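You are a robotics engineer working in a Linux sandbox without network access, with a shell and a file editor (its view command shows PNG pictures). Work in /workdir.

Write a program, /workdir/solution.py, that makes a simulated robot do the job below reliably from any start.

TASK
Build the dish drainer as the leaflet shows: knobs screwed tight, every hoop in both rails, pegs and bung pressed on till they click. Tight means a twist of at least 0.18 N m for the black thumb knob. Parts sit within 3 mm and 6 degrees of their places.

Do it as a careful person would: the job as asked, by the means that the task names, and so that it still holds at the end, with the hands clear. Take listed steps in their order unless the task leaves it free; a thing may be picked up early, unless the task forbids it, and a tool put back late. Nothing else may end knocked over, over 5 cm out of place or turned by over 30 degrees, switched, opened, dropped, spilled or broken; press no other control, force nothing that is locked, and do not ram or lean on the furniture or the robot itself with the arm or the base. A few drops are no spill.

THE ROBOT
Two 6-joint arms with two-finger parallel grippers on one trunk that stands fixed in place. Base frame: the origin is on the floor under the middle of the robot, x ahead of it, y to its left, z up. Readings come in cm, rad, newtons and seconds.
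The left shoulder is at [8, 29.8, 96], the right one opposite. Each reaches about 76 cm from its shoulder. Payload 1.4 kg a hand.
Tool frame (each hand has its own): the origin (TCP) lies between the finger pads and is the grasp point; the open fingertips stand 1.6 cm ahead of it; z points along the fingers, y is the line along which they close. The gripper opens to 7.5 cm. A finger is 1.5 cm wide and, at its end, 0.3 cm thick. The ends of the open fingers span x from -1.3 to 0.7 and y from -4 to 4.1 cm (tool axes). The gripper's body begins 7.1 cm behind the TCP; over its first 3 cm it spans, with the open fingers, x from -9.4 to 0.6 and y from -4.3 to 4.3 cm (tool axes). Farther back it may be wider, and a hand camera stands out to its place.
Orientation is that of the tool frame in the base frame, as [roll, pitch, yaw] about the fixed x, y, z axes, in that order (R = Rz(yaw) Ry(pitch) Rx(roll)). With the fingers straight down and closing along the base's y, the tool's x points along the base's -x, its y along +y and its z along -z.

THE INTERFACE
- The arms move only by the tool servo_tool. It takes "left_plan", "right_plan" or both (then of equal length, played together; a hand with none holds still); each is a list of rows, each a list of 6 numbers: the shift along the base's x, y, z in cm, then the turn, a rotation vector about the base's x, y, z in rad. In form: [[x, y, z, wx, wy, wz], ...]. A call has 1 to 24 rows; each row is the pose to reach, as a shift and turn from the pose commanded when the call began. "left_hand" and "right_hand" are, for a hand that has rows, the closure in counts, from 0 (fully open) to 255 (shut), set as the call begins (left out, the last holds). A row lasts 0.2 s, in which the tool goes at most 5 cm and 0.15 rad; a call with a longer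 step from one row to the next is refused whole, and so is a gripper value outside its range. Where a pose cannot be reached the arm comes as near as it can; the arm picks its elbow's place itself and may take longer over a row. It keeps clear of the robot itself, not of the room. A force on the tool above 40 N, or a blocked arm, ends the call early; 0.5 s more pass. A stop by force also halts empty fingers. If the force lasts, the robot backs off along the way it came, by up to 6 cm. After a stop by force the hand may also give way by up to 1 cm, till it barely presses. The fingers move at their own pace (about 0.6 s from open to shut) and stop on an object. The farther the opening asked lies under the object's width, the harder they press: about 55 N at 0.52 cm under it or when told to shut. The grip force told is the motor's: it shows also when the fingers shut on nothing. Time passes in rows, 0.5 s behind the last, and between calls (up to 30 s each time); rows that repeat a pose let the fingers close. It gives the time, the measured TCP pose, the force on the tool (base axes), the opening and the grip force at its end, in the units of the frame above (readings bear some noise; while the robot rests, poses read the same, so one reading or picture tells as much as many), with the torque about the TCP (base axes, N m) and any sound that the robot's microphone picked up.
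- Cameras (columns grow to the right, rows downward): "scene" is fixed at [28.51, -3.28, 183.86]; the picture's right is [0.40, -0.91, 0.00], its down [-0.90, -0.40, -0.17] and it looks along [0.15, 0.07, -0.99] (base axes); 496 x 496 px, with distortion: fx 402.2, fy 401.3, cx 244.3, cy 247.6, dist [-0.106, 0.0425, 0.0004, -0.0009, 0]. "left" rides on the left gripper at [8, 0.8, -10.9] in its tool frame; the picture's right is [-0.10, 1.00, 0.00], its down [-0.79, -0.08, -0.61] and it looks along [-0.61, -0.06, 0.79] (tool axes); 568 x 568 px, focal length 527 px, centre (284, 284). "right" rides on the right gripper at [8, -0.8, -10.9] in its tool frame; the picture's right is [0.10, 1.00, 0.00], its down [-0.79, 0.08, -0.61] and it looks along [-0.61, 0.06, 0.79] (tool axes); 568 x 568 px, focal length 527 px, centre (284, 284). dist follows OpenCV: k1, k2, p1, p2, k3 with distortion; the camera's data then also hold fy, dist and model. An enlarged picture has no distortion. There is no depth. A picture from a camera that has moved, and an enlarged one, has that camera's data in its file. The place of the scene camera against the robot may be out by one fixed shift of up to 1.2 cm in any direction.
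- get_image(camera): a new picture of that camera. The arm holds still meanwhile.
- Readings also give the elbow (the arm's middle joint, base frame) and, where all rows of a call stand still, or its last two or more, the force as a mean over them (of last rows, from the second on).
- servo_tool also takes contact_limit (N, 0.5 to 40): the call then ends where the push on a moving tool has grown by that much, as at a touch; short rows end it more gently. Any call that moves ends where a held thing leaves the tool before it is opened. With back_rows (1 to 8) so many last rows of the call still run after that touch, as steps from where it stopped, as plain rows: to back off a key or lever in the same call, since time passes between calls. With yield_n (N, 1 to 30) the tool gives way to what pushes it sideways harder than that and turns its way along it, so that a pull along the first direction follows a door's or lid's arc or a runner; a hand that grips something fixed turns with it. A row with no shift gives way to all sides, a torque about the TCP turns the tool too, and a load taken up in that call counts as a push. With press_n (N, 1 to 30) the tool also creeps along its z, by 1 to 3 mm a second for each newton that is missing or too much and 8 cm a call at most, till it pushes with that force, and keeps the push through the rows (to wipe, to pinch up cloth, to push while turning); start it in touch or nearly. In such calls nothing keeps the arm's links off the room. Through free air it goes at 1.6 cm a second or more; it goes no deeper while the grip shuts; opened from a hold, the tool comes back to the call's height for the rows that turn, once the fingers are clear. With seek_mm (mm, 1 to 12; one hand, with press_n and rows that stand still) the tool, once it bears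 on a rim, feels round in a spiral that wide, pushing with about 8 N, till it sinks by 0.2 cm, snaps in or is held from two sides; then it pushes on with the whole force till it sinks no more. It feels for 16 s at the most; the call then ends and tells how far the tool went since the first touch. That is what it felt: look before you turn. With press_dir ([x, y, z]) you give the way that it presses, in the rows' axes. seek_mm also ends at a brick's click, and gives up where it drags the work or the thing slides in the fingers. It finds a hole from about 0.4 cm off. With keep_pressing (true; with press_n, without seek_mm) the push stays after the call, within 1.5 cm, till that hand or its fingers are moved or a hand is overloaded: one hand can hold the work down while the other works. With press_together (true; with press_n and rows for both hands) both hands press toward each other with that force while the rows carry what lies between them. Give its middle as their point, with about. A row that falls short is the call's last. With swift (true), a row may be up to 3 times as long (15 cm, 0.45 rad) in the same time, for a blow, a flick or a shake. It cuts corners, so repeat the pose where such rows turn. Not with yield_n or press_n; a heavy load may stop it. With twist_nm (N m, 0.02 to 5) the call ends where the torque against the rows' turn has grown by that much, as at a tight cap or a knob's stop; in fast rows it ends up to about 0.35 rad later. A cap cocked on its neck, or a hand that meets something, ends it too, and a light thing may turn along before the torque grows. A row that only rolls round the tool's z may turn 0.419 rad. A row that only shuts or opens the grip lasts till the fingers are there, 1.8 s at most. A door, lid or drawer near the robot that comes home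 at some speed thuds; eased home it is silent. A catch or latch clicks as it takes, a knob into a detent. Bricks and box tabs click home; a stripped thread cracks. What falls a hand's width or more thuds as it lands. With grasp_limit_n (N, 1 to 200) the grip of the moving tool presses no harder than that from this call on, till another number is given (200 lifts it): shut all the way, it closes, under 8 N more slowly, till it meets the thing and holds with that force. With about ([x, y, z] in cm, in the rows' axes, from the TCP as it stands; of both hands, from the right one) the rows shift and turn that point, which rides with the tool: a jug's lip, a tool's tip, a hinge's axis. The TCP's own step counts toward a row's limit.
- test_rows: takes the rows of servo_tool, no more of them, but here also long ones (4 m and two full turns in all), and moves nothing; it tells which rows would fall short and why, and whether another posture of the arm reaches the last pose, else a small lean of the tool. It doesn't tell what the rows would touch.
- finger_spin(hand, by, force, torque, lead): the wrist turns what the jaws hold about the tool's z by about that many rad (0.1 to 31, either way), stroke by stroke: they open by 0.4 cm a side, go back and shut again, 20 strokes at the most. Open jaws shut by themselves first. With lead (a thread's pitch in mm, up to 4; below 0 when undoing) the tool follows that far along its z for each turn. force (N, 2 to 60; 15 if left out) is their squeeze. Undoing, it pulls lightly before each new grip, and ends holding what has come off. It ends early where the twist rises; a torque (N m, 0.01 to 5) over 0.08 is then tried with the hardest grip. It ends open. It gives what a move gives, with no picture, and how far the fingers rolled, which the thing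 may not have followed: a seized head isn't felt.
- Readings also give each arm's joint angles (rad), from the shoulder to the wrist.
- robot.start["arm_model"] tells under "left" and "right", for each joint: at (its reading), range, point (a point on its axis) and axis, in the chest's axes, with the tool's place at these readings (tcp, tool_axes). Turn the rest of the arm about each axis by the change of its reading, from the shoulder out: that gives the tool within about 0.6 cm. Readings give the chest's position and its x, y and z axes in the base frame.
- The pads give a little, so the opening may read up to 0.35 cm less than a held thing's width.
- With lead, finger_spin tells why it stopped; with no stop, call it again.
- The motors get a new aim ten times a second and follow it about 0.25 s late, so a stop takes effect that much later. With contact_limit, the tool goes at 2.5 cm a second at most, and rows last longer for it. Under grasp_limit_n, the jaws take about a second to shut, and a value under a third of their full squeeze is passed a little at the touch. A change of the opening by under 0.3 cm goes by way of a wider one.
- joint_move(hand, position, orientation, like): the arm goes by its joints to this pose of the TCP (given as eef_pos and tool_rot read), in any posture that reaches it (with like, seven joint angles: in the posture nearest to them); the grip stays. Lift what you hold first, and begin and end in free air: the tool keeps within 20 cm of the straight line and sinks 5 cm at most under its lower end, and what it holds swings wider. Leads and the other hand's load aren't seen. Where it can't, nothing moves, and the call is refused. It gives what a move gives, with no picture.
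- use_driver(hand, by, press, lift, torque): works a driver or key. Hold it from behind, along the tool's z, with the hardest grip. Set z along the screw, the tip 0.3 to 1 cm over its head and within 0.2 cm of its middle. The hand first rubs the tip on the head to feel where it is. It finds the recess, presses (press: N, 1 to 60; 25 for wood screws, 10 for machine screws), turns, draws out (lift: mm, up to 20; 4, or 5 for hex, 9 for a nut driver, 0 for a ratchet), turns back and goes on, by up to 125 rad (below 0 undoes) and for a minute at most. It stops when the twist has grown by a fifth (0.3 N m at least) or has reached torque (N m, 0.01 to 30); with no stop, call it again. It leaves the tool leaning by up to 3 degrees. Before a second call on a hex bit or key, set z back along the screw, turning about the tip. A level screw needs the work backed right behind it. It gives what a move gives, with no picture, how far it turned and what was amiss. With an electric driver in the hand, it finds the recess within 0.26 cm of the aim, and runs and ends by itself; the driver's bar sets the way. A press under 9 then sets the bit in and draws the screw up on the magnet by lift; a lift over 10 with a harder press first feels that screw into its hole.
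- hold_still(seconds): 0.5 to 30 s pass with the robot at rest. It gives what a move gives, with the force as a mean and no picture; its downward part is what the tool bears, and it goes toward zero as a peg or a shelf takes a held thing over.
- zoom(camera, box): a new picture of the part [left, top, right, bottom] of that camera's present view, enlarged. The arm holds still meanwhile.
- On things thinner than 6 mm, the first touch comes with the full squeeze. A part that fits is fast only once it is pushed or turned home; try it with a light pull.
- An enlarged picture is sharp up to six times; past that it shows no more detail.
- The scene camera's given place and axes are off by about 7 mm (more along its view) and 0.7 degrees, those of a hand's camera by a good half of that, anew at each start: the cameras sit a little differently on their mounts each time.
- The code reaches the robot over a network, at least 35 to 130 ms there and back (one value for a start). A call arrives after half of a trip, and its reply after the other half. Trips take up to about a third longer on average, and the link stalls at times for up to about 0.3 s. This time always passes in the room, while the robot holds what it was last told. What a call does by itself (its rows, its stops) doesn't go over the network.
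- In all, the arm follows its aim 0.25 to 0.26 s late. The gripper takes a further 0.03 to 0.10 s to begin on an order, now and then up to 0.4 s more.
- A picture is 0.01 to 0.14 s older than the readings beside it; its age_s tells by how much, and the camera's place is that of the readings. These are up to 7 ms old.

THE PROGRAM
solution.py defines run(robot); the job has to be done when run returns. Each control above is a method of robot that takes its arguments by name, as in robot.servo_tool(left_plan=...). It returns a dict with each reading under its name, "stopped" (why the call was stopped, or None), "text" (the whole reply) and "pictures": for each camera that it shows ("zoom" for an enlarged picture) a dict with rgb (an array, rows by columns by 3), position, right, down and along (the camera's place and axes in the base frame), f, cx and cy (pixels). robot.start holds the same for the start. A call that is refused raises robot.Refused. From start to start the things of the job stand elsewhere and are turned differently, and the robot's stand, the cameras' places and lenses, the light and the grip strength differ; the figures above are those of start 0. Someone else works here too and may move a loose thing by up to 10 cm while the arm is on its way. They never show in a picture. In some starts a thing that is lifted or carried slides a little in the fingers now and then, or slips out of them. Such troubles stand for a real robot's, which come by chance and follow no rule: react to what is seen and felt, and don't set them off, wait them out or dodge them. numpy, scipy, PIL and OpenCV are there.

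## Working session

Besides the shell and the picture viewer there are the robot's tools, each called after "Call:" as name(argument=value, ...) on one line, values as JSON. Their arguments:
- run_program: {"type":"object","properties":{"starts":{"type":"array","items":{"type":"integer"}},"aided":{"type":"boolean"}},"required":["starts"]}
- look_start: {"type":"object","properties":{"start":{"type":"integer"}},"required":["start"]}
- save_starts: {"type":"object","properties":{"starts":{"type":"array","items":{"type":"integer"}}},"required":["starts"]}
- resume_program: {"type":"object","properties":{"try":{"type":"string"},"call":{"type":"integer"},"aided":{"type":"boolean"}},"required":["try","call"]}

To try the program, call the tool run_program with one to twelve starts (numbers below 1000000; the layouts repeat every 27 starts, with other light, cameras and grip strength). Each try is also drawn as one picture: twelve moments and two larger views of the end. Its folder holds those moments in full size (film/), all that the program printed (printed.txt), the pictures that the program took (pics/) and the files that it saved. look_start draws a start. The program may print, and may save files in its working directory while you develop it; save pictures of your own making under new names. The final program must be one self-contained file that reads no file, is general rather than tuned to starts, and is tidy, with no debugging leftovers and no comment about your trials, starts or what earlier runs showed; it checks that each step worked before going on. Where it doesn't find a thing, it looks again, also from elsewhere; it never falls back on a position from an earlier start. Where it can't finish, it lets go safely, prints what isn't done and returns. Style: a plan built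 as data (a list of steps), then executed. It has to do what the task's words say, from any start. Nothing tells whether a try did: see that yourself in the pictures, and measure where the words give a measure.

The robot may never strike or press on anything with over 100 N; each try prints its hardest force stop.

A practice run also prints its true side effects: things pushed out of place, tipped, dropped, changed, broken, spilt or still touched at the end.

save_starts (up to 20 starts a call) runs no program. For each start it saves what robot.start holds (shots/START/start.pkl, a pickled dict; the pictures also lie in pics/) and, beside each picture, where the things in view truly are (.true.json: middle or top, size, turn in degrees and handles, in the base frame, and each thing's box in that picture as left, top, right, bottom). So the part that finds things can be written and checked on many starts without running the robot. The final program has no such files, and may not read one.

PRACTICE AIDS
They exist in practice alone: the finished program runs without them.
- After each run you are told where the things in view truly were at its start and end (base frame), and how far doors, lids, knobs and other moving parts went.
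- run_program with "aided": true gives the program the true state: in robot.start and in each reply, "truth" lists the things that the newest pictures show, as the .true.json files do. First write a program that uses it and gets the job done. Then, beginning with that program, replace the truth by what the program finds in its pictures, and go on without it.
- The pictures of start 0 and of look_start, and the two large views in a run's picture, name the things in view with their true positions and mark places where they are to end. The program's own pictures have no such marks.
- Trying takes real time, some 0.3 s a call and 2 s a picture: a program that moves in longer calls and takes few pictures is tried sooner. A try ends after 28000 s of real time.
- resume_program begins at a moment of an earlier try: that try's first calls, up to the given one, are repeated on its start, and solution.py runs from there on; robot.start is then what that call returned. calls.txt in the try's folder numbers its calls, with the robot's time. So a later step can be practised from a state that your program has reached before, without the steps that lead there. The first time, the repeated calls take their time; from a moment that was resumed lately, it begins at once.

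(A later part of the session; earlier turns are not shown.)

```bash
cd /workdir && cat src/a_geometry.py src/c_parts.py
```

```text
"""Builds the dish drainer of the leaflet with two arms and their hand cameras.

Lengths are in cm and poses are 4 x 4 matrices. The arms first calibrate
themselves on the drainer's base; from then on every part is measured by fitting
its outline to a picture, before it is gripped, in the hand and in its place.
"""
import copy
import itertools
import math
from collections import namedtuple
from functools import cached_property, lru_cache

import cv2
import numpy as np
from scipy.ndimage import maximum_filter1d
from scipy.optimize import least_squares, linear_sum_assignment
from scipy.spatial import ConvexHull
from scipy.spatial.transform import Rotation

# ---------------------------------------------------------------- geometry

X, Y, Z = np.eye(3)
DEG = np.pi / 180
norm, inv = np.linalg.norm, np.linalg.inv


def rot(vector):
    return cv2.Rodrigues(np.asarray(vector, float))[0]


def rotvec(matrix):
    return cv2.Rodrigues(np.ascontiguousarray(matrix[:3, :3]))[0].ravel()


def pose(position=(0, 0, 0), rotation=np.eye(3)):
    result = np.eye(4)
    result[:3, :3], result[:3, 3] = rotation, position
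    return result


def turn(vector, about=(0, 0, 0)):
    """The motion that turns by a rotation vector about a point."""
    rotation = rot(vector)
    return pose(about - rotation @ about, rotation)


def raised(T, height):
    return pose(Z * height) @ T


def backed(tool, distance):
    """The tool moved as straight up as it can go without moving along the closing line."""
    return pose(distance * unit(Z - tool[2, 1] * tool[:3, 1])) @ tool


def apply(T, points):
    return np.asarray(points, float) @ T[:3, :3].T + T[:3, 3]


def unit(vector):
    return vector / (norm(vector, axis=-1, keepdims=True) + 1e-12)


def angle(a, b):
    return np.arccos(np.clip(unit(a) @ unit(b), -1, 1))


def swing(a, b):
    """The shortest rotation vector that takes direction a to direction b."""
    axis = np.cross(a, b)
    if norm(axis) < 1e-9:
        axis = np.cross(a, X if abs(a[0]) < 0.9 else Y)
    return unit(axis) * angle(a, b)


def change(start, end):
    """Shift and turn, in the outer axes, from one pose to another."""
    return np.r_[end[:3, 3] - start[:3, 3], rotvec(end[:3, :3] @ start[:3, :3].T)]


def changed(T, step):
    return pose(T[:3, 3] + step[:3], rot(step[3:]) @ T[:3, :3])


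def between(start, end, shift=4.0, twist=0.14):
    """Evenly spaced poses after start, up to end."""
    step = change(start, end)
    count = int(max(norm(step[:3]) / shift, norm(step[3:]) / twist)) + 1
    return [changed(start, step * k / count) for k in range(1, count + 1)]


def downward(yaw=0.0, pitch=0.0, roll=0.0):
    """Tool axes with the fingers down; pitch leans the tips away from the camera."""
    return rot(Z * yaw * DEG) @ rot(X * roll * DEG) @ rot(Y * (180 - pitch) * DEG)


def circle(radius, z, x=0.0, y=0.0, count=48):
    a = np.arange(count) * 2 * np.pi / count
    return np.c_[x + radius * np.cos(a), y + radius * np.sin(a), np.full(count, z)]


def grid(middle, half_x, half_y, step):
    xs, ys = (np.arange(-half, half + step / 2, step) for half in (half_x, half_y))
    return middle + np.stack(np.meshgrid(xs, ys, 0, indexing="ij"), -1).reshape(-1, 3)


class Solid:
    """A convex body: the hull of some points, with a coarser hull for quick tests."""

    def __init__(self, points, coarse=None):
        self.points = np.array(points, float)
        hull = ConvexHull(self.points if coarse is None else coarse)
        self.faces = np.unique(hull.equations.round(4), axis=0)
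        self.middle = (self.points.min(0) + self.points.max(0)) / 2
        self.half = np.ptp(self.points, axis=0) / 2
        self.radius = norm(self.points - self.middle, axis=1).max()
        self.triangles = hull.points[hull.simplices]

    def distance(self, points):
        """How far points lie outside (negative inside); never too large."""
        return (self.faces[:, :3] @ points.T + self.faces[:, 3:]).max(0)

    def beyond(self, low, high):
        """Whether a face parts the body from the box between two corners."""
        normals = self.faces[:, :3]
        return (np.minimum(normals * low, normals * high).sum(1) + self.faces[:, 3]).max() > 0

    def crossed(self, eye, points, margin, reach):
        """Which lines of sight meet the body within reach times their length."""
        rate = (points - eye) @ self.faces[:, :3].T + 1e-12
        at = (margin - self.faces[:, :3] @ eye - self.faces[:, 3]) / rate
        enter = np.where(rate < 0, at, 0).max(1)
        leave = np.where(rate > 0, at, np.inf).min(1)
        return np.maximum(enter, 0) < np.minimum(leave, reach)

    def skin(self, spacing):
        """Points spread over the surface."""
        found = [self.triangles.reshape(-1, 3)]
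        for corners in self.triangles:
            n = int(norm(corners - np.roll(corners, 1, 0), axis=1).max() / spacing) + 1
            shares = [(i, j, n - i - j) for i in range(n + 1) for j in range(n + 1 - i)]
            found.append(np.array(shares) @ corners / n)
        found = np.vstack(found)
        return found[np.unique(np.floor(found / spacing), axis=0, return_index=True)[1]]


def lathe(profile, x=0.0, y=0.0):
    """A round body from (radius, height) pairs."""
    return Solid(*(np.vstack([circle(r, z, x, y, n) for r, z in profile]) for n in (48, 16)))


def block(xs, ys, zs):
    along = np.linspace(*ys, int(abs(ys[1] - ys[0]) / 4) + 2)
    return Solid(list(itertools.product(xs, along, zs)))


# ---------------------------------------------------------------- shapes

Edge = namedtuple("Edge", "points cue facing merges", defaults=(None, False))


class Shape:
    """Convex solids, and the outlines by which they are known in a picture."""

    def __init__(self, solids, edges=(), cue=None):
        self.solids = solids
        self.edges = [Edge(s.points, cue, merges=True) for s in solids if cue] + list(edges)
        self.radius = max(norm(s.points, axis=1).max() for s in solids)

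    @cached_property
    def skin(self):
        return np.vstack([s.skin(min(0.25 + s.radius / 20, 1.5)) for s in self.solids])

    @cached_property
    def corners(self):
        return np.unique(np.vstack([s.triangles.reshape(-1, 3) for s in self.solids]), axis=0)

    def bodies(self, T, margin=0.0):
        return [(solid, T, margin) for solid in self.solids]

    def visible_edges(self, T, view, bodies):
        """The edges that a view shows: places, outward normals and cues."""
        eye = apply(inv(T), view.eye)
        places, normals, cues = [np.zeros((0, 3))], [np.zeros((0, 2))], []
        for edge in self.edges:
            if edge.facing is not None and unit(eye - edge.points.mean(0)) @ edge.facing < 0.15:
                continue
            points, across = outline(view, apply(T, edge.points))
            if len(points):
                others = [(s, T, -0.02) for s in self.solids if s.points is not edge.points]
                keep = ~hidden(view.eye, points, others, 9.0 if edge.merges else 0.998)
                places.append(points[keep])
                normals.append(across[keep])
                cues += [edge.cue] * keep.sum()
        places, normals = np.vstack(places), np.vstack(normals)
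        keep = ~hidden(view.eye, places, view.hidden_by + list(bodies))
        return places[keep], normals[keep], np.array(cues, str)[keep]


def rounded(half_x, half_y, radius, z):
    return np.vstack([circle(radius, z, x * (half_x - radius), y * (half_y - radius), 32)
                      for x in (1, -1) for y in np.linspace(-1, 1, 9)])


FLOOR, RIM, STUD_TOP, PIN_TOP, RING_TOP, DRAIN_TOP = 0.62, 1.55, 3.72, 2.0, 1.82, 1.42
HALF_WIDTH, HALF_LENGTH = 9.8, 19.8
STUDS = [(5, 17), (-5, 17), (5, -6), (-5, -6)]
PINS = [(0, -10.8), (-5.8, -10.8), (-5.8, -16.5)]
RING, DRAIN = (5.18, -14.6), (-0.6, -16.8)
HOOP_HOLES = [-7.5, -4.5, -1.5, 1.5, 4.5, 7.5]


def base_shape():
    a, b = HALF_WIDTH, HALF_LENGTH
    posts = [lathe([(0.3, FLOOR), (0.3, STUD_TOP - 0.15), (0.18, STUD_TOP)], *at) for at in STUDS]
    posts += [lathe([(0.49, FLOOR), (0.49, PIN_TOP - 0.14), (0.35, PIN_TOP)], *at) for at in PINS]
    posts += [lathe([(3.25, FLOOR), (3.25, RING_TOP)], *RING),
              lathe([(1.4, FLOOR), (1.4, DRAIN_TOP)], *DRAIN)]
    walls = [block((s * (a - 0.4), s * a), (1 - b, b - 1), (0, RIM)) for s in (1, -1)]
    walls += [block((1 - a, a - 1), (s * (b - 0.4), s * b), (0, RIM)) for s in (1, -1)]
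    edges = [Edge(np.r_[rounded(a, b, 1.6, RIM), rounded(a, b, 1.6, 0.44)], "light"),
             Edge(circle(2.97, RING_TOP, *RING), "any"), Edge(circle(0.93, DRAIN_TOP, *DRAIN), "dark")]
    return Shape(posts + walls, edges + [Edge(post.points, "dark") for post in posts])


BASE = base_shape()
WHITE_FLOOR = grid(np.array([0, 4, FLOOR]), 7, 12, 1.0)

# Sections through a finger: z, its two ends in x, its two faces outward from the pad.
FINGER = [(1.6, 0.53, -0.71, 0, 0.24), (1.3, 0.53, -0.96, 0, 0.32), (-1.09, 0.53, -2.99, 0.06, 0.75),
          (-4.88, 0.53, -6.18, 0.3, 2.26), (-5.5, 0.53, -8.89, 1.31, 2.58)]
PALM = block((-9.4, 0.7), (-6.5, 6.5), (-10.5, -5.3))
WRIST = lathe([(4.3, -21), (4.3, -10)], x=-4.3)
WRIST_MOTORS = Shape([block((-10, 4), (-4, 4), (-4, 11))])
LINK = block((-4.5, 4.5), (-4.5, 4.5), (-5, 30))
CAMERA = Solid([(x, y, z) for y in (-3.2, 3.2)
                for x, z in ((9.8, -9.5), (6.2, -12.3), (11.5, -11.7), (8, -14.8), (0, -15), (0, -12.5))])


@lru_cache(maxsize=64)
def hand_shape(opening):
    fingers = [Solid([(x, side * (opening / 2 + y), z) for z, *s in piece for x in s[:2] for y in s[2:]])
               for side in (1, -1) for piece in (FINGER[:3], FINGER[2:])]
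    return Shape(fingers + [PALM], [Edge(f.points, "dark", merges=True) for f in fingers])


class Assembly:
    """Shapes that are fixed to each other, given as (shape, pose)."""

    def __init__(self, members):
        self.members = members

    def visible_edges(self, T, view, bodies):
        found = []
        for shape, at in self.members:
            others = [body for other, there in self.members if there is not at
                      for body in other.bodies(T @ there, -0.03)]
            found.append(shape.visible_edges(T @ at, view, others + list(bodies)))
        return [np.concatenate(column) for column in zip(*found)]


ROUND = 24
FINGERTIP = FINGER[0][0]
Grip = namedtuple("Grip", "tool point width pitch cost")


def pinches(point, width, depth, cost=0.0, yaw=0, roll=0):
    """Grips on a point of a part, all round the closing line; the tips pass it by depth."""
    return [Grip(pose(point, downward(yaw, pitch, roll)) @ pose(Z * (depth - FINGERTIP)),
                 np.array(point, float), width, pitch, cost + abs(pitch) / 30)
            for pitch in np.arange(-180, 180, 7.5)]


class Part(Shape):
    """A loose thing. It stands along z as it is mounted, and looks the same in so many turns.

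    rests are the rotation vectors, in degrees, by which it can lie on a table.
    """

    def __init__(self, name, colour, turns, rests, grips, solids, edges=(), cue=None):
        super().__init__(solids, edges, cue)
        self.name, self.colour, self.turns, self.grips = name, colour, turns, grips
        self.points = np.vstack([solid.points for solid in solids])
        self.middle = (self.points.min(0) + self.points.max(0)) / 2
        self.inner = np.vstack([0.75 * s.skin(s.radius / 3) + 0.25 * s.middle for s in solids])
        arms = self.inner - self.middle
        self.leverage = np.array([norm(np.cross(arms, axis), axis=1).mean() for axis in (X, Y, Z)])
        self.rests = [self.standing(rot(np.multiply(rest, DEG))) for rest in rests]

    def standing(self, rotation):
        """The pose with this rotation that lies on z = 0, its middle over the origin."""
        return pose([*-(rotation @ self.middle)[:2], -(self.points @ rotation[2]).min()], rotation)

    def alike(self, T):
        return [T @ turn(Z * 2 * np.pi * k / self.turns) for k in range(self.turns)]

    def stances(self, rest, step):
        """A way of lying, turned in steps that move its ends by about step."""
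        turns = self.turns if abs(rest[2, 2]) > 0.99 else 1
        extent = norm(apply(rest, self.points)[:, :2], axis=1).max()
        count = 1 if turns == ROUND else int(2 * np.pi * extent / step / turns) + 1
        return [turn(Z * 2 * np.pi * k / count / turns) @ rest for k in range(count)]


def wire(a, b, radius):
    along = pose(a, rot(swing(Z, b - a)))
    return Solid(*(apply(along, np.r_[circle(radius, 0, count=n), circle(radius, norm(b - a), count=n)])
                   for n in (24, 8)))


def hoop_solids():
    side = np.array([(5, 0, 0)] + [(2.8 + 2.2 * np.cos(a), 0, 7.8 + 2.2 * np.sin(a))
                                   for a in np.linspace(0, np.pi / 2, 5)])
    line = np.r_[side, side[::-1] * [-1, 1, 1]]
    return [wire(a, b, 0.26) for a, b in zip(line, line[1:])]


def fin(turned):
    return Solid(apply(turn(Z * turned), [(x, y, z) for half, z in ((2.1, 0), (2.49, 0.4), (2.49, 7.2))
                                          for x in (half, -half) for y in (0.14, -0.14)]))


RAIL = Part("rail", "wood", 2, [0 * X, 90 * X],
            [grip for x in (0, -3, 3) for z, cost in ((1.1, 0), (1.6, 2))
             for grip in pinches((x, 0, z), 2.4, 0.65, cost + abs(x) / 2)],
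            [Solid(list(itertools.product(np.linspace(-12.8, 12.8, 9), (-1.2, 1.2), (0, 2))))],
            [Edge(circle(0.3, 2, x), "dark", Z) for x in (-11.5, *HOOP_HOLES, 11.5)], "wood")
KNOB = Part("knob", "black", ROUND, [0 * Y, 87 * Y, 180 * Y],
            pinches((0, 0, 1.15), 2.7, 0.7) + pinches((0, 0, 0.95), 2.7, 0.35, 2),
            [lathe([(0.98, 0.4), (1.36, 0.65), (1.36, 1.63), (1.21, 1.8)]), lathe([(0.98, 0), (0.98, 0.5)])],
            [Edge(circle(0.35, 0), "dark", -Z)], "dark")
BUNG = Part("bung", "red", ROUND, [0 * Y, 62 * Y, 90 * Y, 180 * Y],
            pinches((0, 0, 1.4), 2.6, 0.35) + pinches((0, 0, 1.15), 2.6, 0.35, 2),
            [lathe([(1.3, 0.86), (1.3, 1.8), (1.14, 2.0)]), lathe([(0.77, 0), (0.93, 0.16), (0.93, 0.96)])],
            cue="red")
HOOP = Part("hoop", None, 2, [90 * X],
            [grip for roll in (22, -22, 34, -34, 46, -46)
             for grip in pinches((0, 0, 10), 0.5, 1.0, (abs(roll) - 22) / 12, roll=roll)],
            hoop_solids(), cue="any")
CUP = Part("cup", None, ROUND, [0 * Y, 90 * Y], pinches((0, 0, 6.6), 5.8, 1.4),
           [lathe([(2.9, 0), (2.9, 8)])], [Edge(circle(2.9, 8), "grey", Z), Edge(circle(2.68, 8), "dark", Z)], "any")
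DIVIDER = Part("divider", "teal", 4, [0 * Y, 63.64 * (X + Y)], pinches((0, 0, 8.9), 1.4, 0.6),
               [fin(0), fin(np.pi / 2), lathe([(0.69, 7), (0.69, 9.65), (0.54, 9.8)])], cue="teal")
PEG = Part("peg", "teal", ROUND, [0 * Y, 95 * Y], pinches((0, 0, 7.5), 1.4, 1.4) + pinches((0, 0, 6), 1.46, 0.4, 2),
           [lathe([(0.79, 1.5), (0.68, 8.9), (0.46, 9.4)]), lathe([(1.5, 0), (1.5, 0.45), (0.79, 1.7)])],
           cue="teal")
STAND = Part("hoop stand", "wood", 2, [0 * X], [],
             [block((x - 1.05, x + 1.05), (-13.8, 13.8), (0.3, 2.6)) for x in (-5, 5)]
             + [block((-6.2, 6.2), (-13.8, 13.8), (0, 0.4))], cue="wood")
STAND_SLOTS = [pose((0, y, 0.4)) for y in (-11.5, -6.9, -2.3, 2.3, 6.9, 11.5)]
SHEET = np.array([(x, y, z) for x, z in ((0, 0.2), (15, 26.3)) for y in np.linspace(-21, 21, 9)])
LEAFLET = Shape([Solid(np.r_[SHEET, SHEET * [1, 1, 0]])], [Edge(SHEET, "light")])
MAT = Shape([block((-18.1, 18.1), (-41.1, 41.1), (-40, 0))], [Edge(rounded(18.1, 41.1, 2.5, 0), "blue")])
```

```bash
cd /workdir && cat src/f_handling.py
```

```text
# ---------------------------------------------------------------- handling

HOVER = 4.5
PROBE = Shape([lathe([(0.5, 0), (0.5, 1.5)])])
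Move = namedtuple("Move", "cost arm grip opening start end")


class Handler(Bench):
    """Looks at loose things closely, picks them up and puts them down."""

    def nearest_arm(self, point):
        return min(self.arms, key=lambda arm: norm(point[:2] - arm.chain.foot[:2]))

    def loose(self, part=None):
        return [thing for thing in self.things if thing.shape not in (BASE, STAND)
                and not thing.mounted and part in (None, thing.shape)]

    def close_view(self, points, distance, bodies):
        """A slanting view from a hand that shows as much of the points as may be."""
        middle = points.mean(0)
        arm = self.nearest_arm(middle)
        self.call_on(arm)
        if arm.opening < OPEN - 0.3:
            arm.set_opening(OPEN)

        def merit(tool):
            view = arm.foresight(tool)
            shown = (view.shows(points, 25) & self.in_sight(view, points, bodies)).mean()
            slant = min(angle(view.eye - middle, Z), 50 * DEG)
            return 3 * shown + slant - 0.15 * norm(arm.angles(tool) - arm.angles(arm.aim))

        for farther in (0, 5, 10, 20):
            options = self.viewpoints(arm, [middle], distance + farther, 20)
            if options:
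                self.travel(arm, max(options, key=merit))
                return arm.look()
        raise Trouble("there is no place to look from")

    def lose(self, thing):
        """Forgets where a thing was, looks for it afresh and ends the present attempt."""
        self.things.remove(thing)
        self.survey(thing.middle)
        raise Trouble(f"the {thing.shape.name} was not where it had been")

    def recognise(self, thing, view):
        """The best match for a thing round its last place, and whether it leans."""
        part, bodies = thing.shape, self.bodies(thing)
        resting = self.spot(part, view, grid(thing.middle, 2.4, 2.4, 0.3), bodies)
        best = max(resting, default=Match(0.0, thing.pose, view))
        leaning = [self.match(part, thing.pose, view, bodies, 0.3, 0.15)]
        if max(best, *leaning).likeness < 0.75:
            for guess, axis in itertools.product((best.pose, thing.pose), circle(1, 0, count=6)):
                tilt = turn(axis * min(0.55 / part.leverage[0], 0.45), apply(guess, part.middle))
                leaning.append(self.match(part, tilt @ guess, view, bodies, 0.3, 0.2))
        leaning.append(self.match(part, max(leaning).pose, view, bodies, 0.1, 0.1))
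        leans = max(leaning).evidence > best.evidence + 0.06 * best.count
        best = max(leaning) if leans else best
        if best.likeness < (0.8 if part.colour else 0.5):
            elsewhere = [found for found in self.spot(part, view, grid(thing.middle, 12, 12, 0.5), bodies, 6, 0.1)
                         if found.likeness > best.likeness + 0.05 and found.evidence > 0.7 * best.evidence
                         and self.vacant(part, found.pose, thing)]
            best = max(elsewhere, default=best)
        return best, leans

    def examine(self, thing):
        """Finds out just how a thing lies."""
        part = thing.shape
        for _ in range(3):
            before = thing.middle
            view = self.close_view(apply(thing.pose, part.inner), 20 + 1.2 * part.radius, self.bodies(thing))
            found, thing.leaning = self.recognise(thing, view)
            if found.likeness > 0.4:
                thing.pose = found.pose
                if norm(thing.middle - before) < 2.4:
                    return
        self.lose(thing)

    def track(self, thing, view, slack):
        """Follows a thing as the hand comes nearer."""
        lean, bodies = slack / 2 if thing.leaning else 0.015, self.bodies(thing)
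        found = self.match(thing.shape, thing.pose, view, bodies, slack, lean)
        if found.likeness > 0.25:
            thing.pose = found.pose
        elif self.in_sight(view, apply(thing.pose, thing.shape.inner), bodies).mean() > 0.3 and not thing.mounted:
            raise Trouble(f"the {thing.shape.name} has moved")

    def reach(self, arm, thing, grip, poses, opening, rise=HOVER, ignore=()):
        """Of some poses of a thing, the one where a grip is easiest, and its cost."""
        hand, options = whole_hand(round(opening, 1)), []
        for T in poses:
            tool = T @ grip.tool
            if tool[2, 2] > -0.25 or (hand.corners @ tool[2, :3]).min() + tool[2, 3] < self.table + 0.1:
                continue
            if (room := arm.room(tool)) > 0.06 and (room := min(room, arm.room(raised(tool, rise)))) > 0.06:
                options.append((0.3 / room + 0.2 * abs(arm.angles(tool)[5]), T, tool))
        best = (np.inf, None)
        for cost, T, tool in sorted(options, key=lambda option: option[0]):
            if cost < best[0] - 0.3 and self.floor_gap(hand, tool) > 0.1 and self.gap(hand, tool, ignore, 0.3) > 0.25:
                gap = min(self.gap(hand, backed(tool, h), ignore) for h in (0, 1.5, 3, HOVER))
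                if gap > 0.25:
                    sights = apply(T, [grip.point, grip.point * [1, 1, 0.2]])
                    cost += 1 / gap + 2 * hidden((tool @ arm.mount)[:3, 3], sights, self.bodies(thing, self.base)).sum()
                    best = min(best, (cost, T), key=lambda option: option[0])
        return best

    def holds(self, thing, grips, arms):
        """Moves without an end: the ways in which a thing can be gripped where it lies, best first."""
        part, found = thing.shape, []
        gap = self.floor_gap(part, thing.pose)
        starts = part.alike(raised(thing.pose, -max(gap, -0.4) if gap < 0.3 else 0))
        for grip, arm in itertools.product(grips, arms):
            for opening in (min(grip.width + 2.0, OPEN), grip.width + 1.0):
                cost, start = self.reach(arm, thing, grip, starts, opening)
                if start is not None:
                    found.append(Move(grip.cost + cost, arm, grip, opening, pose(thing.pose[:3, 3], start[:3, :3]), None))
                    break
        return sorted(found, key=lambda move: move.cost)

    def plan_move(self, thing, holds, ends, rise=HOVER):
        """The best move that takes a thing, by one of some holds, to one of some poses; or None."""
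        best = None
        for hold in holds:
            if best and hold.cost > best.cost - 1:
                break
            cost, end = self.reach(hold.arm, thing, hold.grip, ends, hold.grip.width + 1.0, rise, [thing])
            if end is not None and (not best or hold.cost + cost < best.cost):
                best = hold._replace(cost=hold.cost + cost, end=end)
        return best

    def grasp(self, thing, move):
        arm, grip = move.arm, move.grip
        thing.pose = move.start
        self.call_on(arm)
        arm.set_opening(move.opening)
        self.travel(arm, backed(thing.pose @ grip.tool, HOVER))
        self.track(thing, arm.look(), 0.25)
        tool = thing.pose @ grip.tool
        arm.play([backed(tool, HOVER)] * 2 + between(backed(tool, HOVER), backed(tool, 0.3), 0.5), rest=3)
        self.track(thing, arm.look(), 0.1)
        arm.line(thing.pose @ grip.tool, 0.2, rest=1)
        arm.set_opening(0)
        hold = inv(arm.tool) @ thing.pose
        point = apply(hold, grip.point)
        hold = pose(-Y * point[1]) @ turn(swing((hold @ grip.tool)[:3, 1], Y), point) @ hold
        arm.held, arm.hold, arm.grip = thing, hold, grip
        if not arm.gripping:
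            raise Trouble(f"the fingers missed the {thing.shape.name}")

    def pick(self, thing, move):
        self.grasp(thing, move)
        move.arm.line(raised(move.arm.tool, HOVER), 0.4 if thing.shape is HOOP else 0.8)

    def check_hold(self, arm, view):
        """Measures where the held thing is in the fingers."""
        thing, tool = arm.held, arm.tool
        if not arm.gripping:
            raise Trouble(f"the {thing.shape.name} has slipped out")
        frame = tool @ pose(apply(arm.hold, arm.grip.point))
        sway = 8 if thing.shape is HOOP else 1
        spread = np.array([0.04, 0.02, 0.04, 0.1 * sway, 0.4, 0.1])
        found = None
        for wide in (1, [8, 1, 8, 4, 12, 2], [20, 2, 20, 5, 30, 4]):
            other = fit(thing.shape, tool @ arm.hold, [view], spread * wide, self.bodies(thing), frame)
            if not found or other.support > found.support + 0.06 + 5 / (found.count + 1):
                found = other
        if found.support < 0.25 and found.count > 30:
            raise Trouble(f"the {thing.shape.name} is not seen in the fingers")
        thing.pose, arm.hold = found.pose, inv(tool) @ found.pose

    def let_go(self, arm):
        thing, arm.held = arm.held, None
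        if not thing.mounted:
            thing.pose = arm.tool @ arm.hold
        arm.set_opening(min(arm.grip.width + 1.0, OPEN))
        arm.line(backed(arm.aim, HOVER), 0.6, rest=2)

    def put_down(self, arm, end):
        self.travel(arm, raised(end @ inv(arm.hold), 3.0))
        self.check_hold(arm, arm.look())
        tool = end @ inv(arm.hold)
        arm.play(between(arm.aim, raised(tool, 0.6), 0.6) + between(raised(tool, 0.6), raised(tool, -0.2), 0.2), rest=1)
        self.let_go(arm)

    def free_places(self, thing, rotation, near, within, keep_out=()):
        """Places with room round them, nearest first: for each, the poses that fit there."""
        part, standing = thing.shape, thing.shape.standing(rotation)
        low, high = self.mat.points[:, :2].min(0) - [0, 15], self.mat.points[:, :2].max(0) + [0, 16]
        footprint = apply(standing, part.inner[::len(part.inner) // 20 + 1] / 0.75 - part.middle / 3)
        footprint = (footprint[:, None] + circle(1.0, 0, count=4)).reshape(-1, 3)
        turns = [turn(Z * yaw * DEG) for yaw in range(0, 360, 15)]
        footprints = np.vstack([apply(T, footprint) for T in turns])
        places, taken = self.on_ground(grid(near, within, within, 1.5)), []
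        places = places[((places[:, :2] > low) & (places[:, :2] < high)).all(1)]
        for place in places[np.argsort(norm(places[:, :2] - near[:2], axis=1))]:
            if any(norm(place - other) < 4 for other in taken) or self.gap(PROBE, pose(place), [thing]) < 2.0:
                continue
            under = self.on_ground(footprints + place)
            fine = (under[:, 2] == place[2]) & ((under[:, :2] > low) & (under[:, :2] < high)).all(1)
            for solid in keep_out:
                fine &= solid.distance(under) > 0
            poses = [pose(place) @ T @ standing for T in itertools.compress(turns, fine.reshape(len(turns), -1).all(1))]
            poses = [T for T in poses if self.gap(part, T, [thing], 2.0) == 2.0]
            if poses:
                taken.append(place)
                yield poses + [T @ turn(Z * np.pi) for T in poses if rotation[2, 2] < 0.999]

    def carry(self, thing, holds, places):
        """Takes a thing to the first of some places that it can be taken to; tells whether there was one."""
        for ends in itertools.islice(places, 16 if holds else 0):
            if move := self.plan_move(thing, holds, ends):
                self.pick(thing, move)
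                self.put_down(move.arm, move.end)
                return True
        return False

    def can_right(self, arm, thing, T):
        """Whether a thing that lay so could be gripped steeply enough to be stood up."""
        return any(self.reach(arm, thing, grip, [T, T @ turn(Z * np.pi)], grip.width + 1, ignore=[thing])[0] < np.inf
                   for grip in thing.shape.grips if 40 < abs(grip.pitch) < 55)

    def set_aside(self, thing, keep_out=()):
        """Moves a thing to a handy place, upright if that can be done, else a step toward it."""
        part, arm = thing.shape, self.nearest_arm(thing.middle)
        tilt, holds = angle(thing.pose[:3, 2], Z), self.holds(thing, part.grips, self.arms)
        for rest in part.rests:
            new_tilt = angle(rest[:3, 2], Z)
            if new_tilt > tilt + 0.6:
                break
            falls_into_place = part.radius < 3 and new_tilt < tilt - 0.6
            for lean in (0, 8, 16, 24) if falls_into_place else (0,):
                rotation = rot(Y * lean * DEG) @ rest[:3, :3]
                places = (ends for ends in self.free_places(thing, rotation, arm.chain.foot + 36 * X, 36, keep_out)
                          if new_tilt < tilt - 0.3 or norm(apply(ends[0], part.middle) - thing.middle) > 2)
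                if 1 < new_tilt < 2:
                    places = ([T for T in ends if self.can_right(arm, thing, T)] for ends in places)
                if self.carry(thing, holds, places):
                    return True
        return False

    def shift(self, thing, keep_out=()):
        """Sets a thing aside or, if it is hemmed in, one of its neighbours."""
        if self.set_aside(thing, keep_out):
            return
        around = lathe([(15, 0), (15, 200)], *thing.middle[:2])
        for other in sorted(self.in_lane(around, self.loose()), key=lambda other: norm(other.middle - thing.middle)):
            if other is not thing and other.shape is not HOOP:
                self.examine(other)
                if self.set_aside(other, [*keep_out, around]):
                    return
        raise Trouble(f"the {thing.shape.name} cannot be gripped where it lies")

    def lane(self, goal):
        """The room that the base sweeps on its way to a place, with room for the fingers."""
        rim = apply(self.base.pose, block((-HALF_WIDTH - 2, HALF_WIDTH + 2), (-HALF_LENGTH - 2, HALF_LENGTH + 2), (-2, 20)).points)
        return Solid(np.r_[rim, rim + goal - self.base.pose[:3, 3]])

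    def in_lane(self, lane, things):
        return [thing for thing in things if lane.distance(apply(thing.pose, thing.shape.points)).min() < 0]

    def working_place(self):
        """Where the base should stand so that a hand can turn straight above each stud."""
        base = self.base.pose
        front = self.mat.points[:, 0].min()

        def cost(goal):
            way, lane = goal - base[:3, 3], self.lane(goal)
            studs = apply(base, [(*stud, 0) for stud in STUDS]) + way
            far = max(min(norm((stud - arm.frames(arm.aim)[0, :3, 3])[:2]) for arm in self.arms) for stud in studs)
            overhang = front + 0.5 - (apply(base, [(*post, 0) for post in STUDS + PINS]) + way)[:, 0].min()
            cramped = 17.5 - abs(studs[:, 1] - self.all_of(STAND)[0].middle[1]).min()
            return (0.3 * max(far - 43.5, 0) ** 2 + 2 * max(overhang, 0) ** 2 + 0.2 * max(overhang + 3, 0)
                    + 0.25 * max(cramped, 0) + 0.15 * norm(way) + len(self.in_lane(lane, self.loose()))
                    + 99 * len(self.in_lane(lane, self.all_of(STAND))))

        return min(grid(base[:3, 3] - 10 * X, 12, 18, 1.0), key=cost)

    def pull_base(self, goal):
        """Slides the base by its rim, held where the pull runs through its middle."""
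        base = self.base.pose
        way = goal - base[:3, 3]
        half = np.array([HALF_WIDTH, HALF_LENGTH]) - 0.2
        point = (way @ base[:3, :3])[:2]
        across = np.argmax(abs(point) / half)
        point *= half[across] / abs(point[across])
        options = []
        for aside, yaw, roll, arm in itertools.product((0, -2, 2, -4, 4), (0, 180), (0, -7, 7), self.arms):
            at = point.copy()
            at[1 - across] = np.clip(at[1 - across] + aside, 3 - half[1 - across], half[1 - across] - 3)
            for grip in pinches((*at, RIM - 0.4), 0.4, 0.25, abs(aside) + abs(roll), yaw + 90 - 90 * across, roll)[22:27]:
                cost, _ = self.reach(arm, self.base, grip, [base], 2.4)
                options.append((cost + grip.cost, arm, grip))
        cost, arm, grip = min(options, key=lambda option: option[0])
        if cost == np.inf:
            raise Trouble("the rim of the base is out of reach")
        self.call_on(arm)
        arm.set_opening(2.4)
        self.travel(arm, raised(base @ grip.tool, HOVER))
        self.track_base(arm.look(), grip.point, 3.0)
        tool = self.base.pose @ grip.tool
        arm.line(raised(tool, 1.0), 0.7, rest=2)
        arm.line(tool, 0.3, rest=2)
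        arm.set_opening(0)
        if not 0.15 < arm.opening < 0.8:
            raise Trouble("the fingers missed the rim")
        end = pose(way) @ tool
        for force in (3, 4.5, 6, 8):
            left = (end[:3, 3] - arm.tool[:3, 3]) @ unit(way)
            if left > 0.6:
                path = between(pose(-left * unit(way)) @ end, end, 0.6)
                arm.play([arm.pushing(T, force * unit(way)) for T in path], rest=2)
        arm.line(arm.tool, 0.6)
        self.shift_base(pose((arm.tool - tool)[:3, 3]) @ self.base.pose)
        self.level_base()
        arm.set_opening(2.0)
        arm.line(raised(arm.aim, HOVER))

    def track_base(self, view, point, doubt=1.0):
        """Measures the base against the hand, most exactly round a point of the base."""
        shape, bodies = self.assembly()
        base = self.base.pose
        about = apply(base, point)
        guess = turn(swing(base[:3, 2], Z), about) @ base
        spread = np.array([0.12 * doubt, 0.12 * doubt, 0.08 + 0.04 * doubt, 0.4, 0.4, 0.3 * doubt])
        found = fit(shape, guess, [view], spread, bodies, pose(about))
        if found.support > 0.4:
            self.shift_base(found.pose)
        elif doubt < 6:
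            self.track_base(view, point, 6.0)
        else:
            raise Trouble("the base has moved")

    def check_base(self):
        """Finds the base again, by hand or else with the fixed camera."""
        for _ in range(2):
            if self.refind_base(self.close_view(apply(self.base.pose, BASE.skin[::9]), 38, [])):
                return
            self.call_on(None)
            self.refind_base(self.scene_view(apply(self.base.pose, circle(32, 0))))
        raise Trouble("the base is not to be found")

    def bring_base_near(self):
        for enough in (1.0, 1.5, 2.5):
            goal = self.working_place()
            if norm(goal - self.base.pose[:3, 3]) < enough:
                return
            lane = self.lane(goal)
            while blocking := self.in_lane(lane, self.loose()):
                thing = max(blocking, key=lambda thing: thing.shape.radius)
                self.examine(thing)
                if self.in_lane(lane, [thing]):
                    self.shift(thing, [lane])
            self.pull_base(goal)
            self.check_base()
```

```bash
cd /workdir && cat src/g_building.py
```

```text
# ---------------------------------------------------------------- building

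# A seat is a part's place on the base. At entry above it the part meets its guides with
# its feet (points of the part); it is then laid down, screwed or clicked on.
Seat = namedtuple("Seat", "part pose entry fasten feet", defaults=([(0, 0, 0)],))
RAIL_TOP = FLOOR + 2.0
SEATS = (
    [Seat(RAIL, pose((x, 5.5, FLOOR), rot(Z * 90 * DEG)), STUD_TOP - FLOOR, "lay", [11.5 * X, -11.5 * X])
     for x in (5, -5)]
    + [Seat(KNOB, pose((*stud, RAIL_TOP)), STUD_TOP - RAIL_TOP, "screw") for stud in STUDS]
    + [Seat(BUNG, pose((*DRAIN, DRAIN_TOP - 0.86)), 0.86, "click")]
    + [Seat(HOOP, pose((0, 5.5 + y, FLOOR)), 2.0, "lay", [5 * X, -5 * X]) for y in HOOP_HOLES]
    + [Seat(CUP, pose((*RING, FLOOR)), RING_TOP - FLOOR, "lay")]
    + [Seat(DIVIDER, pose((*RING, FLOOR + 0.2)), 7.8, "lay")]
    + [Seat(PEG, pose((*pin, FLOOR)), PIN_TOP - FLOOR, "click") for pin in PINS]
)
KNOB_CLEARANCE = 0.4  # the hand turns a knob as if it stood this much higher, clear of the rail
TIGHT = 0.42  # N m as read, which includes the friction of the wrist
STEEPEST = {"lay": 23, "screw": 0, "click": 15}  # the most pitch, in degrees, of a grip that mounts a part
SEATED = {"lay": 0.4, "screw": 0.25, "click": 0.25}  # the most that a seated part may seem to stand proud


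class Builder(Handler):
    """Puts the parts on the base."""

    def find_bench(self):
        self.furniture["unseen"] = block((18, 150), (-150, 150), (0, 88))
        self.call_on(None)
        self.find_base()
        self.find_mat()
        self.find_leaflet()

    def calibrate_arms(self):
        for arm in self.arms:
            self.call_on(arm)
            self.calibrate(arm)

    def plan_mount(self, thing, seat):
        place = self.base.pose @ seat.pose
        arms = [self.nearest_arm(place[:3, 3])] if seat.fasten == "screw" else self.arms
        grips = [grip for grip in seat.part.grips if abs(grip.pitch) <= STEEPEST[seat.fasten]]
        return self.plan_move(thing, self.holds(thing, grips, arms), seat.part.alike(place), seat.entry + 3)

    def relay_places(self, thing, seat):
        """Free places between the arms from which a thing could be mounted."""
        middle = min(apply(self.base.pose, np.outer(np.arange(-15, 16), Y)), key=lambda point: abs(point[1]))
        for ends in itertools.islice(self.free_places(thing, np.eye(3), middle, 18), 24):
            now, thing.pose = thing.pose, ends[0]
            move = self.plan_mount(thing, seat)
            thing.pose = now
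            if move:
                yield ends

    def fetch(self, seat):
        """Picks up a part in a grip that can mount it, first putting it where that is possible."""
        arm = self.nearest_arm((self.base.pose @ seat.pose)[:3, 3])
        for _ in range(6):
            thing = min(self.loose(seat.part), key=lambda thing: norm((thing.middle - arm.chain.foot)[:2]))
            self.examine(thing)
            if move := self.plan_mount(thing, seat):
                self.pick(thing, move)
                return move
            holds = [] if self.nearest_arm(thing.middle) is arm else self.holds(thing, seat.part.grips, self.arms)
            if not self.carry(thing, holds, self.relay_places(thing, seat)):
                self.shift(thing)
        raise Trouble(f"the {seat.part.name} cannot be gripped as it has to be")

    def above(self, arm, seat, height):
        """The tool's pose that holds the part so high above its seat."""
        return self.base.pose @ raised(seat.pose, height) @ inv(arm.hold)

    def standoff(self, arm, seat):
        """Where the feet of the held part are, seen from their places."""
        return apply(inv(self.base.pose @ seat.pose) @ arm.tool @ arm.hold, seat.feet) - seat.feet

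    def sight(self, arm, seat, doubt=1.0):
        """Measures the held part and the base in one picture; returns the part's height."""
        view = arm.look()
        self.check_hold(arm, view)
        self.track_base(view, seat.pose[:3, 3], doubt)
        return self.standoff(arm, seat)[:, 2].max()

    def enter(self, arm, seat):
        """Tries to get the part onto its guides; tells whether it went."""
        if seat.fasten == "click":
            return self.snap(arm, 22, seek_mm=4) or self.sight(arm, seat) < seat.entry - 0.5
        arm.line(self.above(arm, seat, seat.entry - 0.8), 0.3, rest=1)
        return self.standoff(arm, seat)[:, 2].max() < seat.entry - 0.35

    def insert(self, arm, seat):
        """Brings the held part over its seat and onto its guides."""
        if seat.fasten == "screw":
            seat = self.stroke(arm, seat)[0]
        self.travel(arm, self.above(arm, seat, seat.entry + 3))
        self.sight(arm, seat, 2.0)
        if norm(rotvec(arm.hold @ arm.grip.tool)) > 15 * DEG:
            raise Trouble(f"the {seat.part.name} has turned in the fingers")
        for _ in range(5):
            arm.line(self.above(arm, seat, seat.entry + 0.7), 0.5, rest=3)
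            self.sight(arm, seat)
            arm.line(self.above(arm, seat, seat.entry + 0.3), 0.2, rest=3)
            if self.enter(arm, seat):
                arm.held.mounted = True
                return
        raise Trouble(f"the {seat.part.name} does not go in")

    def lay(self, arm, seat):
        arm.line(self.above(arm, seat, -0.1), 0.3)
        for force, options in ((3, {}), (8, {}), (10, {"seek_mm": 3})):
            arm.press(force, **options)
            if self.sight(arm, seat) < 0.2:
                return
        arm.held.mounted = False
        raise Trouble(f"the {seat.part.name} does not go down")

    def snap(self, arm, force, **options):
        """Presses; tells whether a click was heard."""
        self.link.heard = ""
        arm.press(force, **options)
        return "snap" in self.link.heard or "click" in self.link.heard

    def click(self, arm, seat):
        if "snap" in self.link.heard or "click" in self.link.heard:
            return
        if not (self.snap(arm, 30, rest=15) or self.sight(arm, seat) < 0.15):
            arm.held.mounted = False
            raise Trouble(f"the {seat.part.name} does not click")

    def stroke(self, arm, seat):
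        """The longest clockwise row of seats through which the hand can turn a knob."""
        rows, hand = [[]], whole_hand(5.4)
        for yaw in np.arange(0, 4 * np.pi, 0.14):
            turned = seat._replace(pose=seat.pose @ turn(-Z * yaw))
            tool = self.above(arm, turned, 0.2)
            if min(arm.room(tool), arm.room(raised(tool, 4))) > 0.05 and self.gap(hand, tool, [arm.held]) > 0.25:
                rows[-1].append(turned)
            else:
                rows.append([])
        row = max(rows, key=len)
        if len(row) < 5:
            raise Trouble("there is no room to turn the knob")
        return row

    def height(self, thing, seat, view):
        """How far above its seat a part sits on its guides, or None if it is not seen there."""
        self.track_base(view, seat.pose[:3, 3])
        thing.pose = self.base.pose @ seat.pose
        fits = [fit(seat.part, raised(thing.pose, h), [view], (0.04, 0.04, 0.3, 0.7, 0.7, 0.5), self.bodies(thing))
                for h in (0, min(seat.entry, 1.2) / 2)]
        found = fits[int(fits[1].support > fits[0].support + 0.03)]
        return (inv(thing.pose) @ found.pose)[2, 3] if found.support > 0.35 else None

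    def regrip(self, arm, row):
        """Turns the open hand back along a row and takes the knob again; returns the knob's height."""
        arm.set_opening(5.4)
        arm.hold = inv(arm.grip.tool)
        arm.play([self.above(arm, seat, KNOB_CLEARANCE) for seat in row[::2][::-1]], rest=3, swift=True)
        height = self.height(arm.held, row[0], arm.look())
        if height is None:
            raise Trouble("the knob is not on its stud")
        if norm(self.standoff(arm, row[0]) - Z * KNOB_CLEARANCE) > 0.25:
            arm.line(self.above(arm, row[0], KNOB_CLEARANCE), rest=2)
        arm.set_opening(0)
        if not arm.gripping:
            raise Trouble("the fingers missed the knob")
        return height

    def ahead(self, arm, row, height):
        """The tool's poses along what is left of a row."""
        tools = [self.above(arm, seat, height) for seat in row]
        return tools[np.argmin([norm(change(arm.aim, tool)[3:]) for tool in tools]) + 1:]

    def tighten(self, arm, row):
        """Turns on by little until the knob is tight; tells whether the row sufficed."""
        for tool in self.ahead(arm, row, KNOB_CLEARANCE):
            arm.play([tool], rest=2)
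            if arm.read("torque")[2] > TIGHT:
                return True
        return False

    def screw(self, arm, seat):
        """Turns a knob down stroke by stroke; each stroke draws the loose base back to where it stood."""
        anchor = self.base.pose @ seat.pose
        arm.play(self.ahead(arm, self.stroke(arm, seat), 0.2)[:24], twist_nm=0.25)
        arm.hold = inv(arm.grip.tool)
        row = self.stroke(arm, seat)
        for _ in range(500 // len(row)):
            height = self.regrip(arm, row)
            drift = change(anchor, self.base.pose @ seat.pose)[:3] * [1, 1, 0]
            self.shift_base(pose(-np.clip(drift, -0.6, 0.6)) @ self.base.pose)
            tools = self.ahead(arm, row, KNOB_CLEARANCE)
            if height > 0.2:
                arm.play(tools[1::2], swift=True)
            elif arm.play(tools[:24], twist_nm=0.15) and self.tighten(arm, row):
                return
        raise Trouble("the knob does not get tight")

    def inspect(self, thing, seat, view=None):
        """The height of a part that was left on its guides."""
        for _ in range(3):
            view = view or self.close_view(apply(thing.pose, seat.part.inner), 20 + seat.part.radius, self.bodies(thing))
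            height, view = self.height(thing, seat, view), None
            self.level_base()
            if height is not None:
                return height
        thing.mounted = False
        raise Trouble(f"the {seat.part.name} is not in its place")

    def occupant(self, seat):
        """The part that an earlier attempt left on a seat, if any."""
        place = (self.base.pose @ seat.pose)[:3, 3]
        return next((thing for thing in self.all_of(seat.part)
                     if thing.mounted and norm((thing.pose[:3, 3] - place)[:2]) < 1.4), None)

    def mount(self, seat):
        if thing := self.occupant(seat):
            thing.pose = raised(self.base.pose @ seat.pose, self.inspect(thing, seat))
            move = self.plan_mount(thing, seat)
            if not move:
                raise Trouble(f"the {seat.part.name} cannot be gripped again")
            self.grasp(thing, move)
        else:
            move = self.fetch(seat)
        arm, thing, seat = move.arm, move.arm.held, seat._replace(pose=inv(self.base.pose) @ move.end)
        self.link.heard = ""
        if not thing.mounted:
            self.insert(arm, seat)
        getattr(self, seat.fasten)(arm, seat)
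        self.let_go(arm)
        if self.inspect(thing, seat, arm.look()) > SEATED[seat.fasten]:
            raise Trouble(f"the {seat.part.name} stands too high")

    def lift_clear(self, arm):
        for _ in range(5):
            higher = (raised if arm.held else backed)(arm.tool, 2.5)
            if self.arm_gap(arm, arm.tool) < 2.0 and arm.room(higher) > 0.02:
                arm.line(higher, 0.6)

    def stow(self, arm):
        """Puts what the hand holds on any free place."""
        thing, grip = arm.held, arm.grip._replace(tool=inv(arm.hold))
        for rest in thing.shape.rests:
            places = self.free_places(thing, rest[:3, :3], arm.chain.foot + 34 * X, 36)
            for ends in itertools.islice(places, 20):
                _, end = self.reach(arm, thing, grip, [T for end in ends for T in thing.shape.alike(end)],
                                    grip.width + 1.0, ignore=[thing])
                if end is not None:
                    return self.put_down(arm, end)
        raise Trouble(f"there is no place for the {thing.shape.name}")

    def free_hands(self):
        """Gets the hands empty and clear; returns the things that they have lost."""
        lost = []
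        for arm in self.arms:
            if arm.held and (arm.held.mounted or not arm.gripping):
                if not arm.held.mounted:
                    lost.append(arm.held)
                    T = arm.tool @ arm.hold
                    arm.held.pose = raised(T, -self.floor_gap(arm.held.shape, T))
                arm.held = None
            if not arm.held and arm.read("grasp_force") > 3:
                arm.set_opening(min(arm.opening + 1.0, OPEN))
            self.lift_clear(arm)
            if arm.held:
                self.stow(arm)
        return lost

    def recover(self):
        """Finds out how things stand after a failed attempt."""
        lost = self.free_hands()
        if self.all_of(STAND):
            self.check_base()
            if self.missing():
                self.survey()
            for thing in lost:
                self.examine(thing)

    def withdraw(self):
        self.free_hands()
        self.call_on(None)

    def attempt(self, step):
        """Carries out a step, trying again after a trouble; tells whether it is done."""
        for tries in range(5):
            try:
                if tries:
                    self.recover()
                step.action(self, *step.arguments)
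                return True
            except Trouble as trouble:
                print(f"{step.name}: {trouble}")
        return False


# ---------------------------------------------------------------- the plan

Step = namedtuple("Step", "name action arguments", defaults=((),))
WITHDRAW = Step("take the hands away", Builder.withdraw)
PLAN = [
    Step("find the base and the table", Builder.find_bench),
    Step("calibrate the arms", Builder.calibrate_arms),
    Step("find the parts", Builder.survey),
    Step("bring the base within reach", Builder.bring_base_near),
    *(Step(f"mount {part.name} {number}", Builder.mount, (seat,))
      for part, seats in itertools.groupby(SEATS, key=lambda seat: seat.part)
      for number, seat in enumerate(seats, 1)),
    WITHDRAW,
]


def run(robot):
    builder = Builder(robot)
    for done, step in enumerate(PLAN):
        if not builder.attempt(step):
            builder.attempt(WITHDRAW)
            print("Not done:", ", ".join(step.name for step in PLAN[done:-1] or [step]))
            return
    print("The dish drainer is built.")
```

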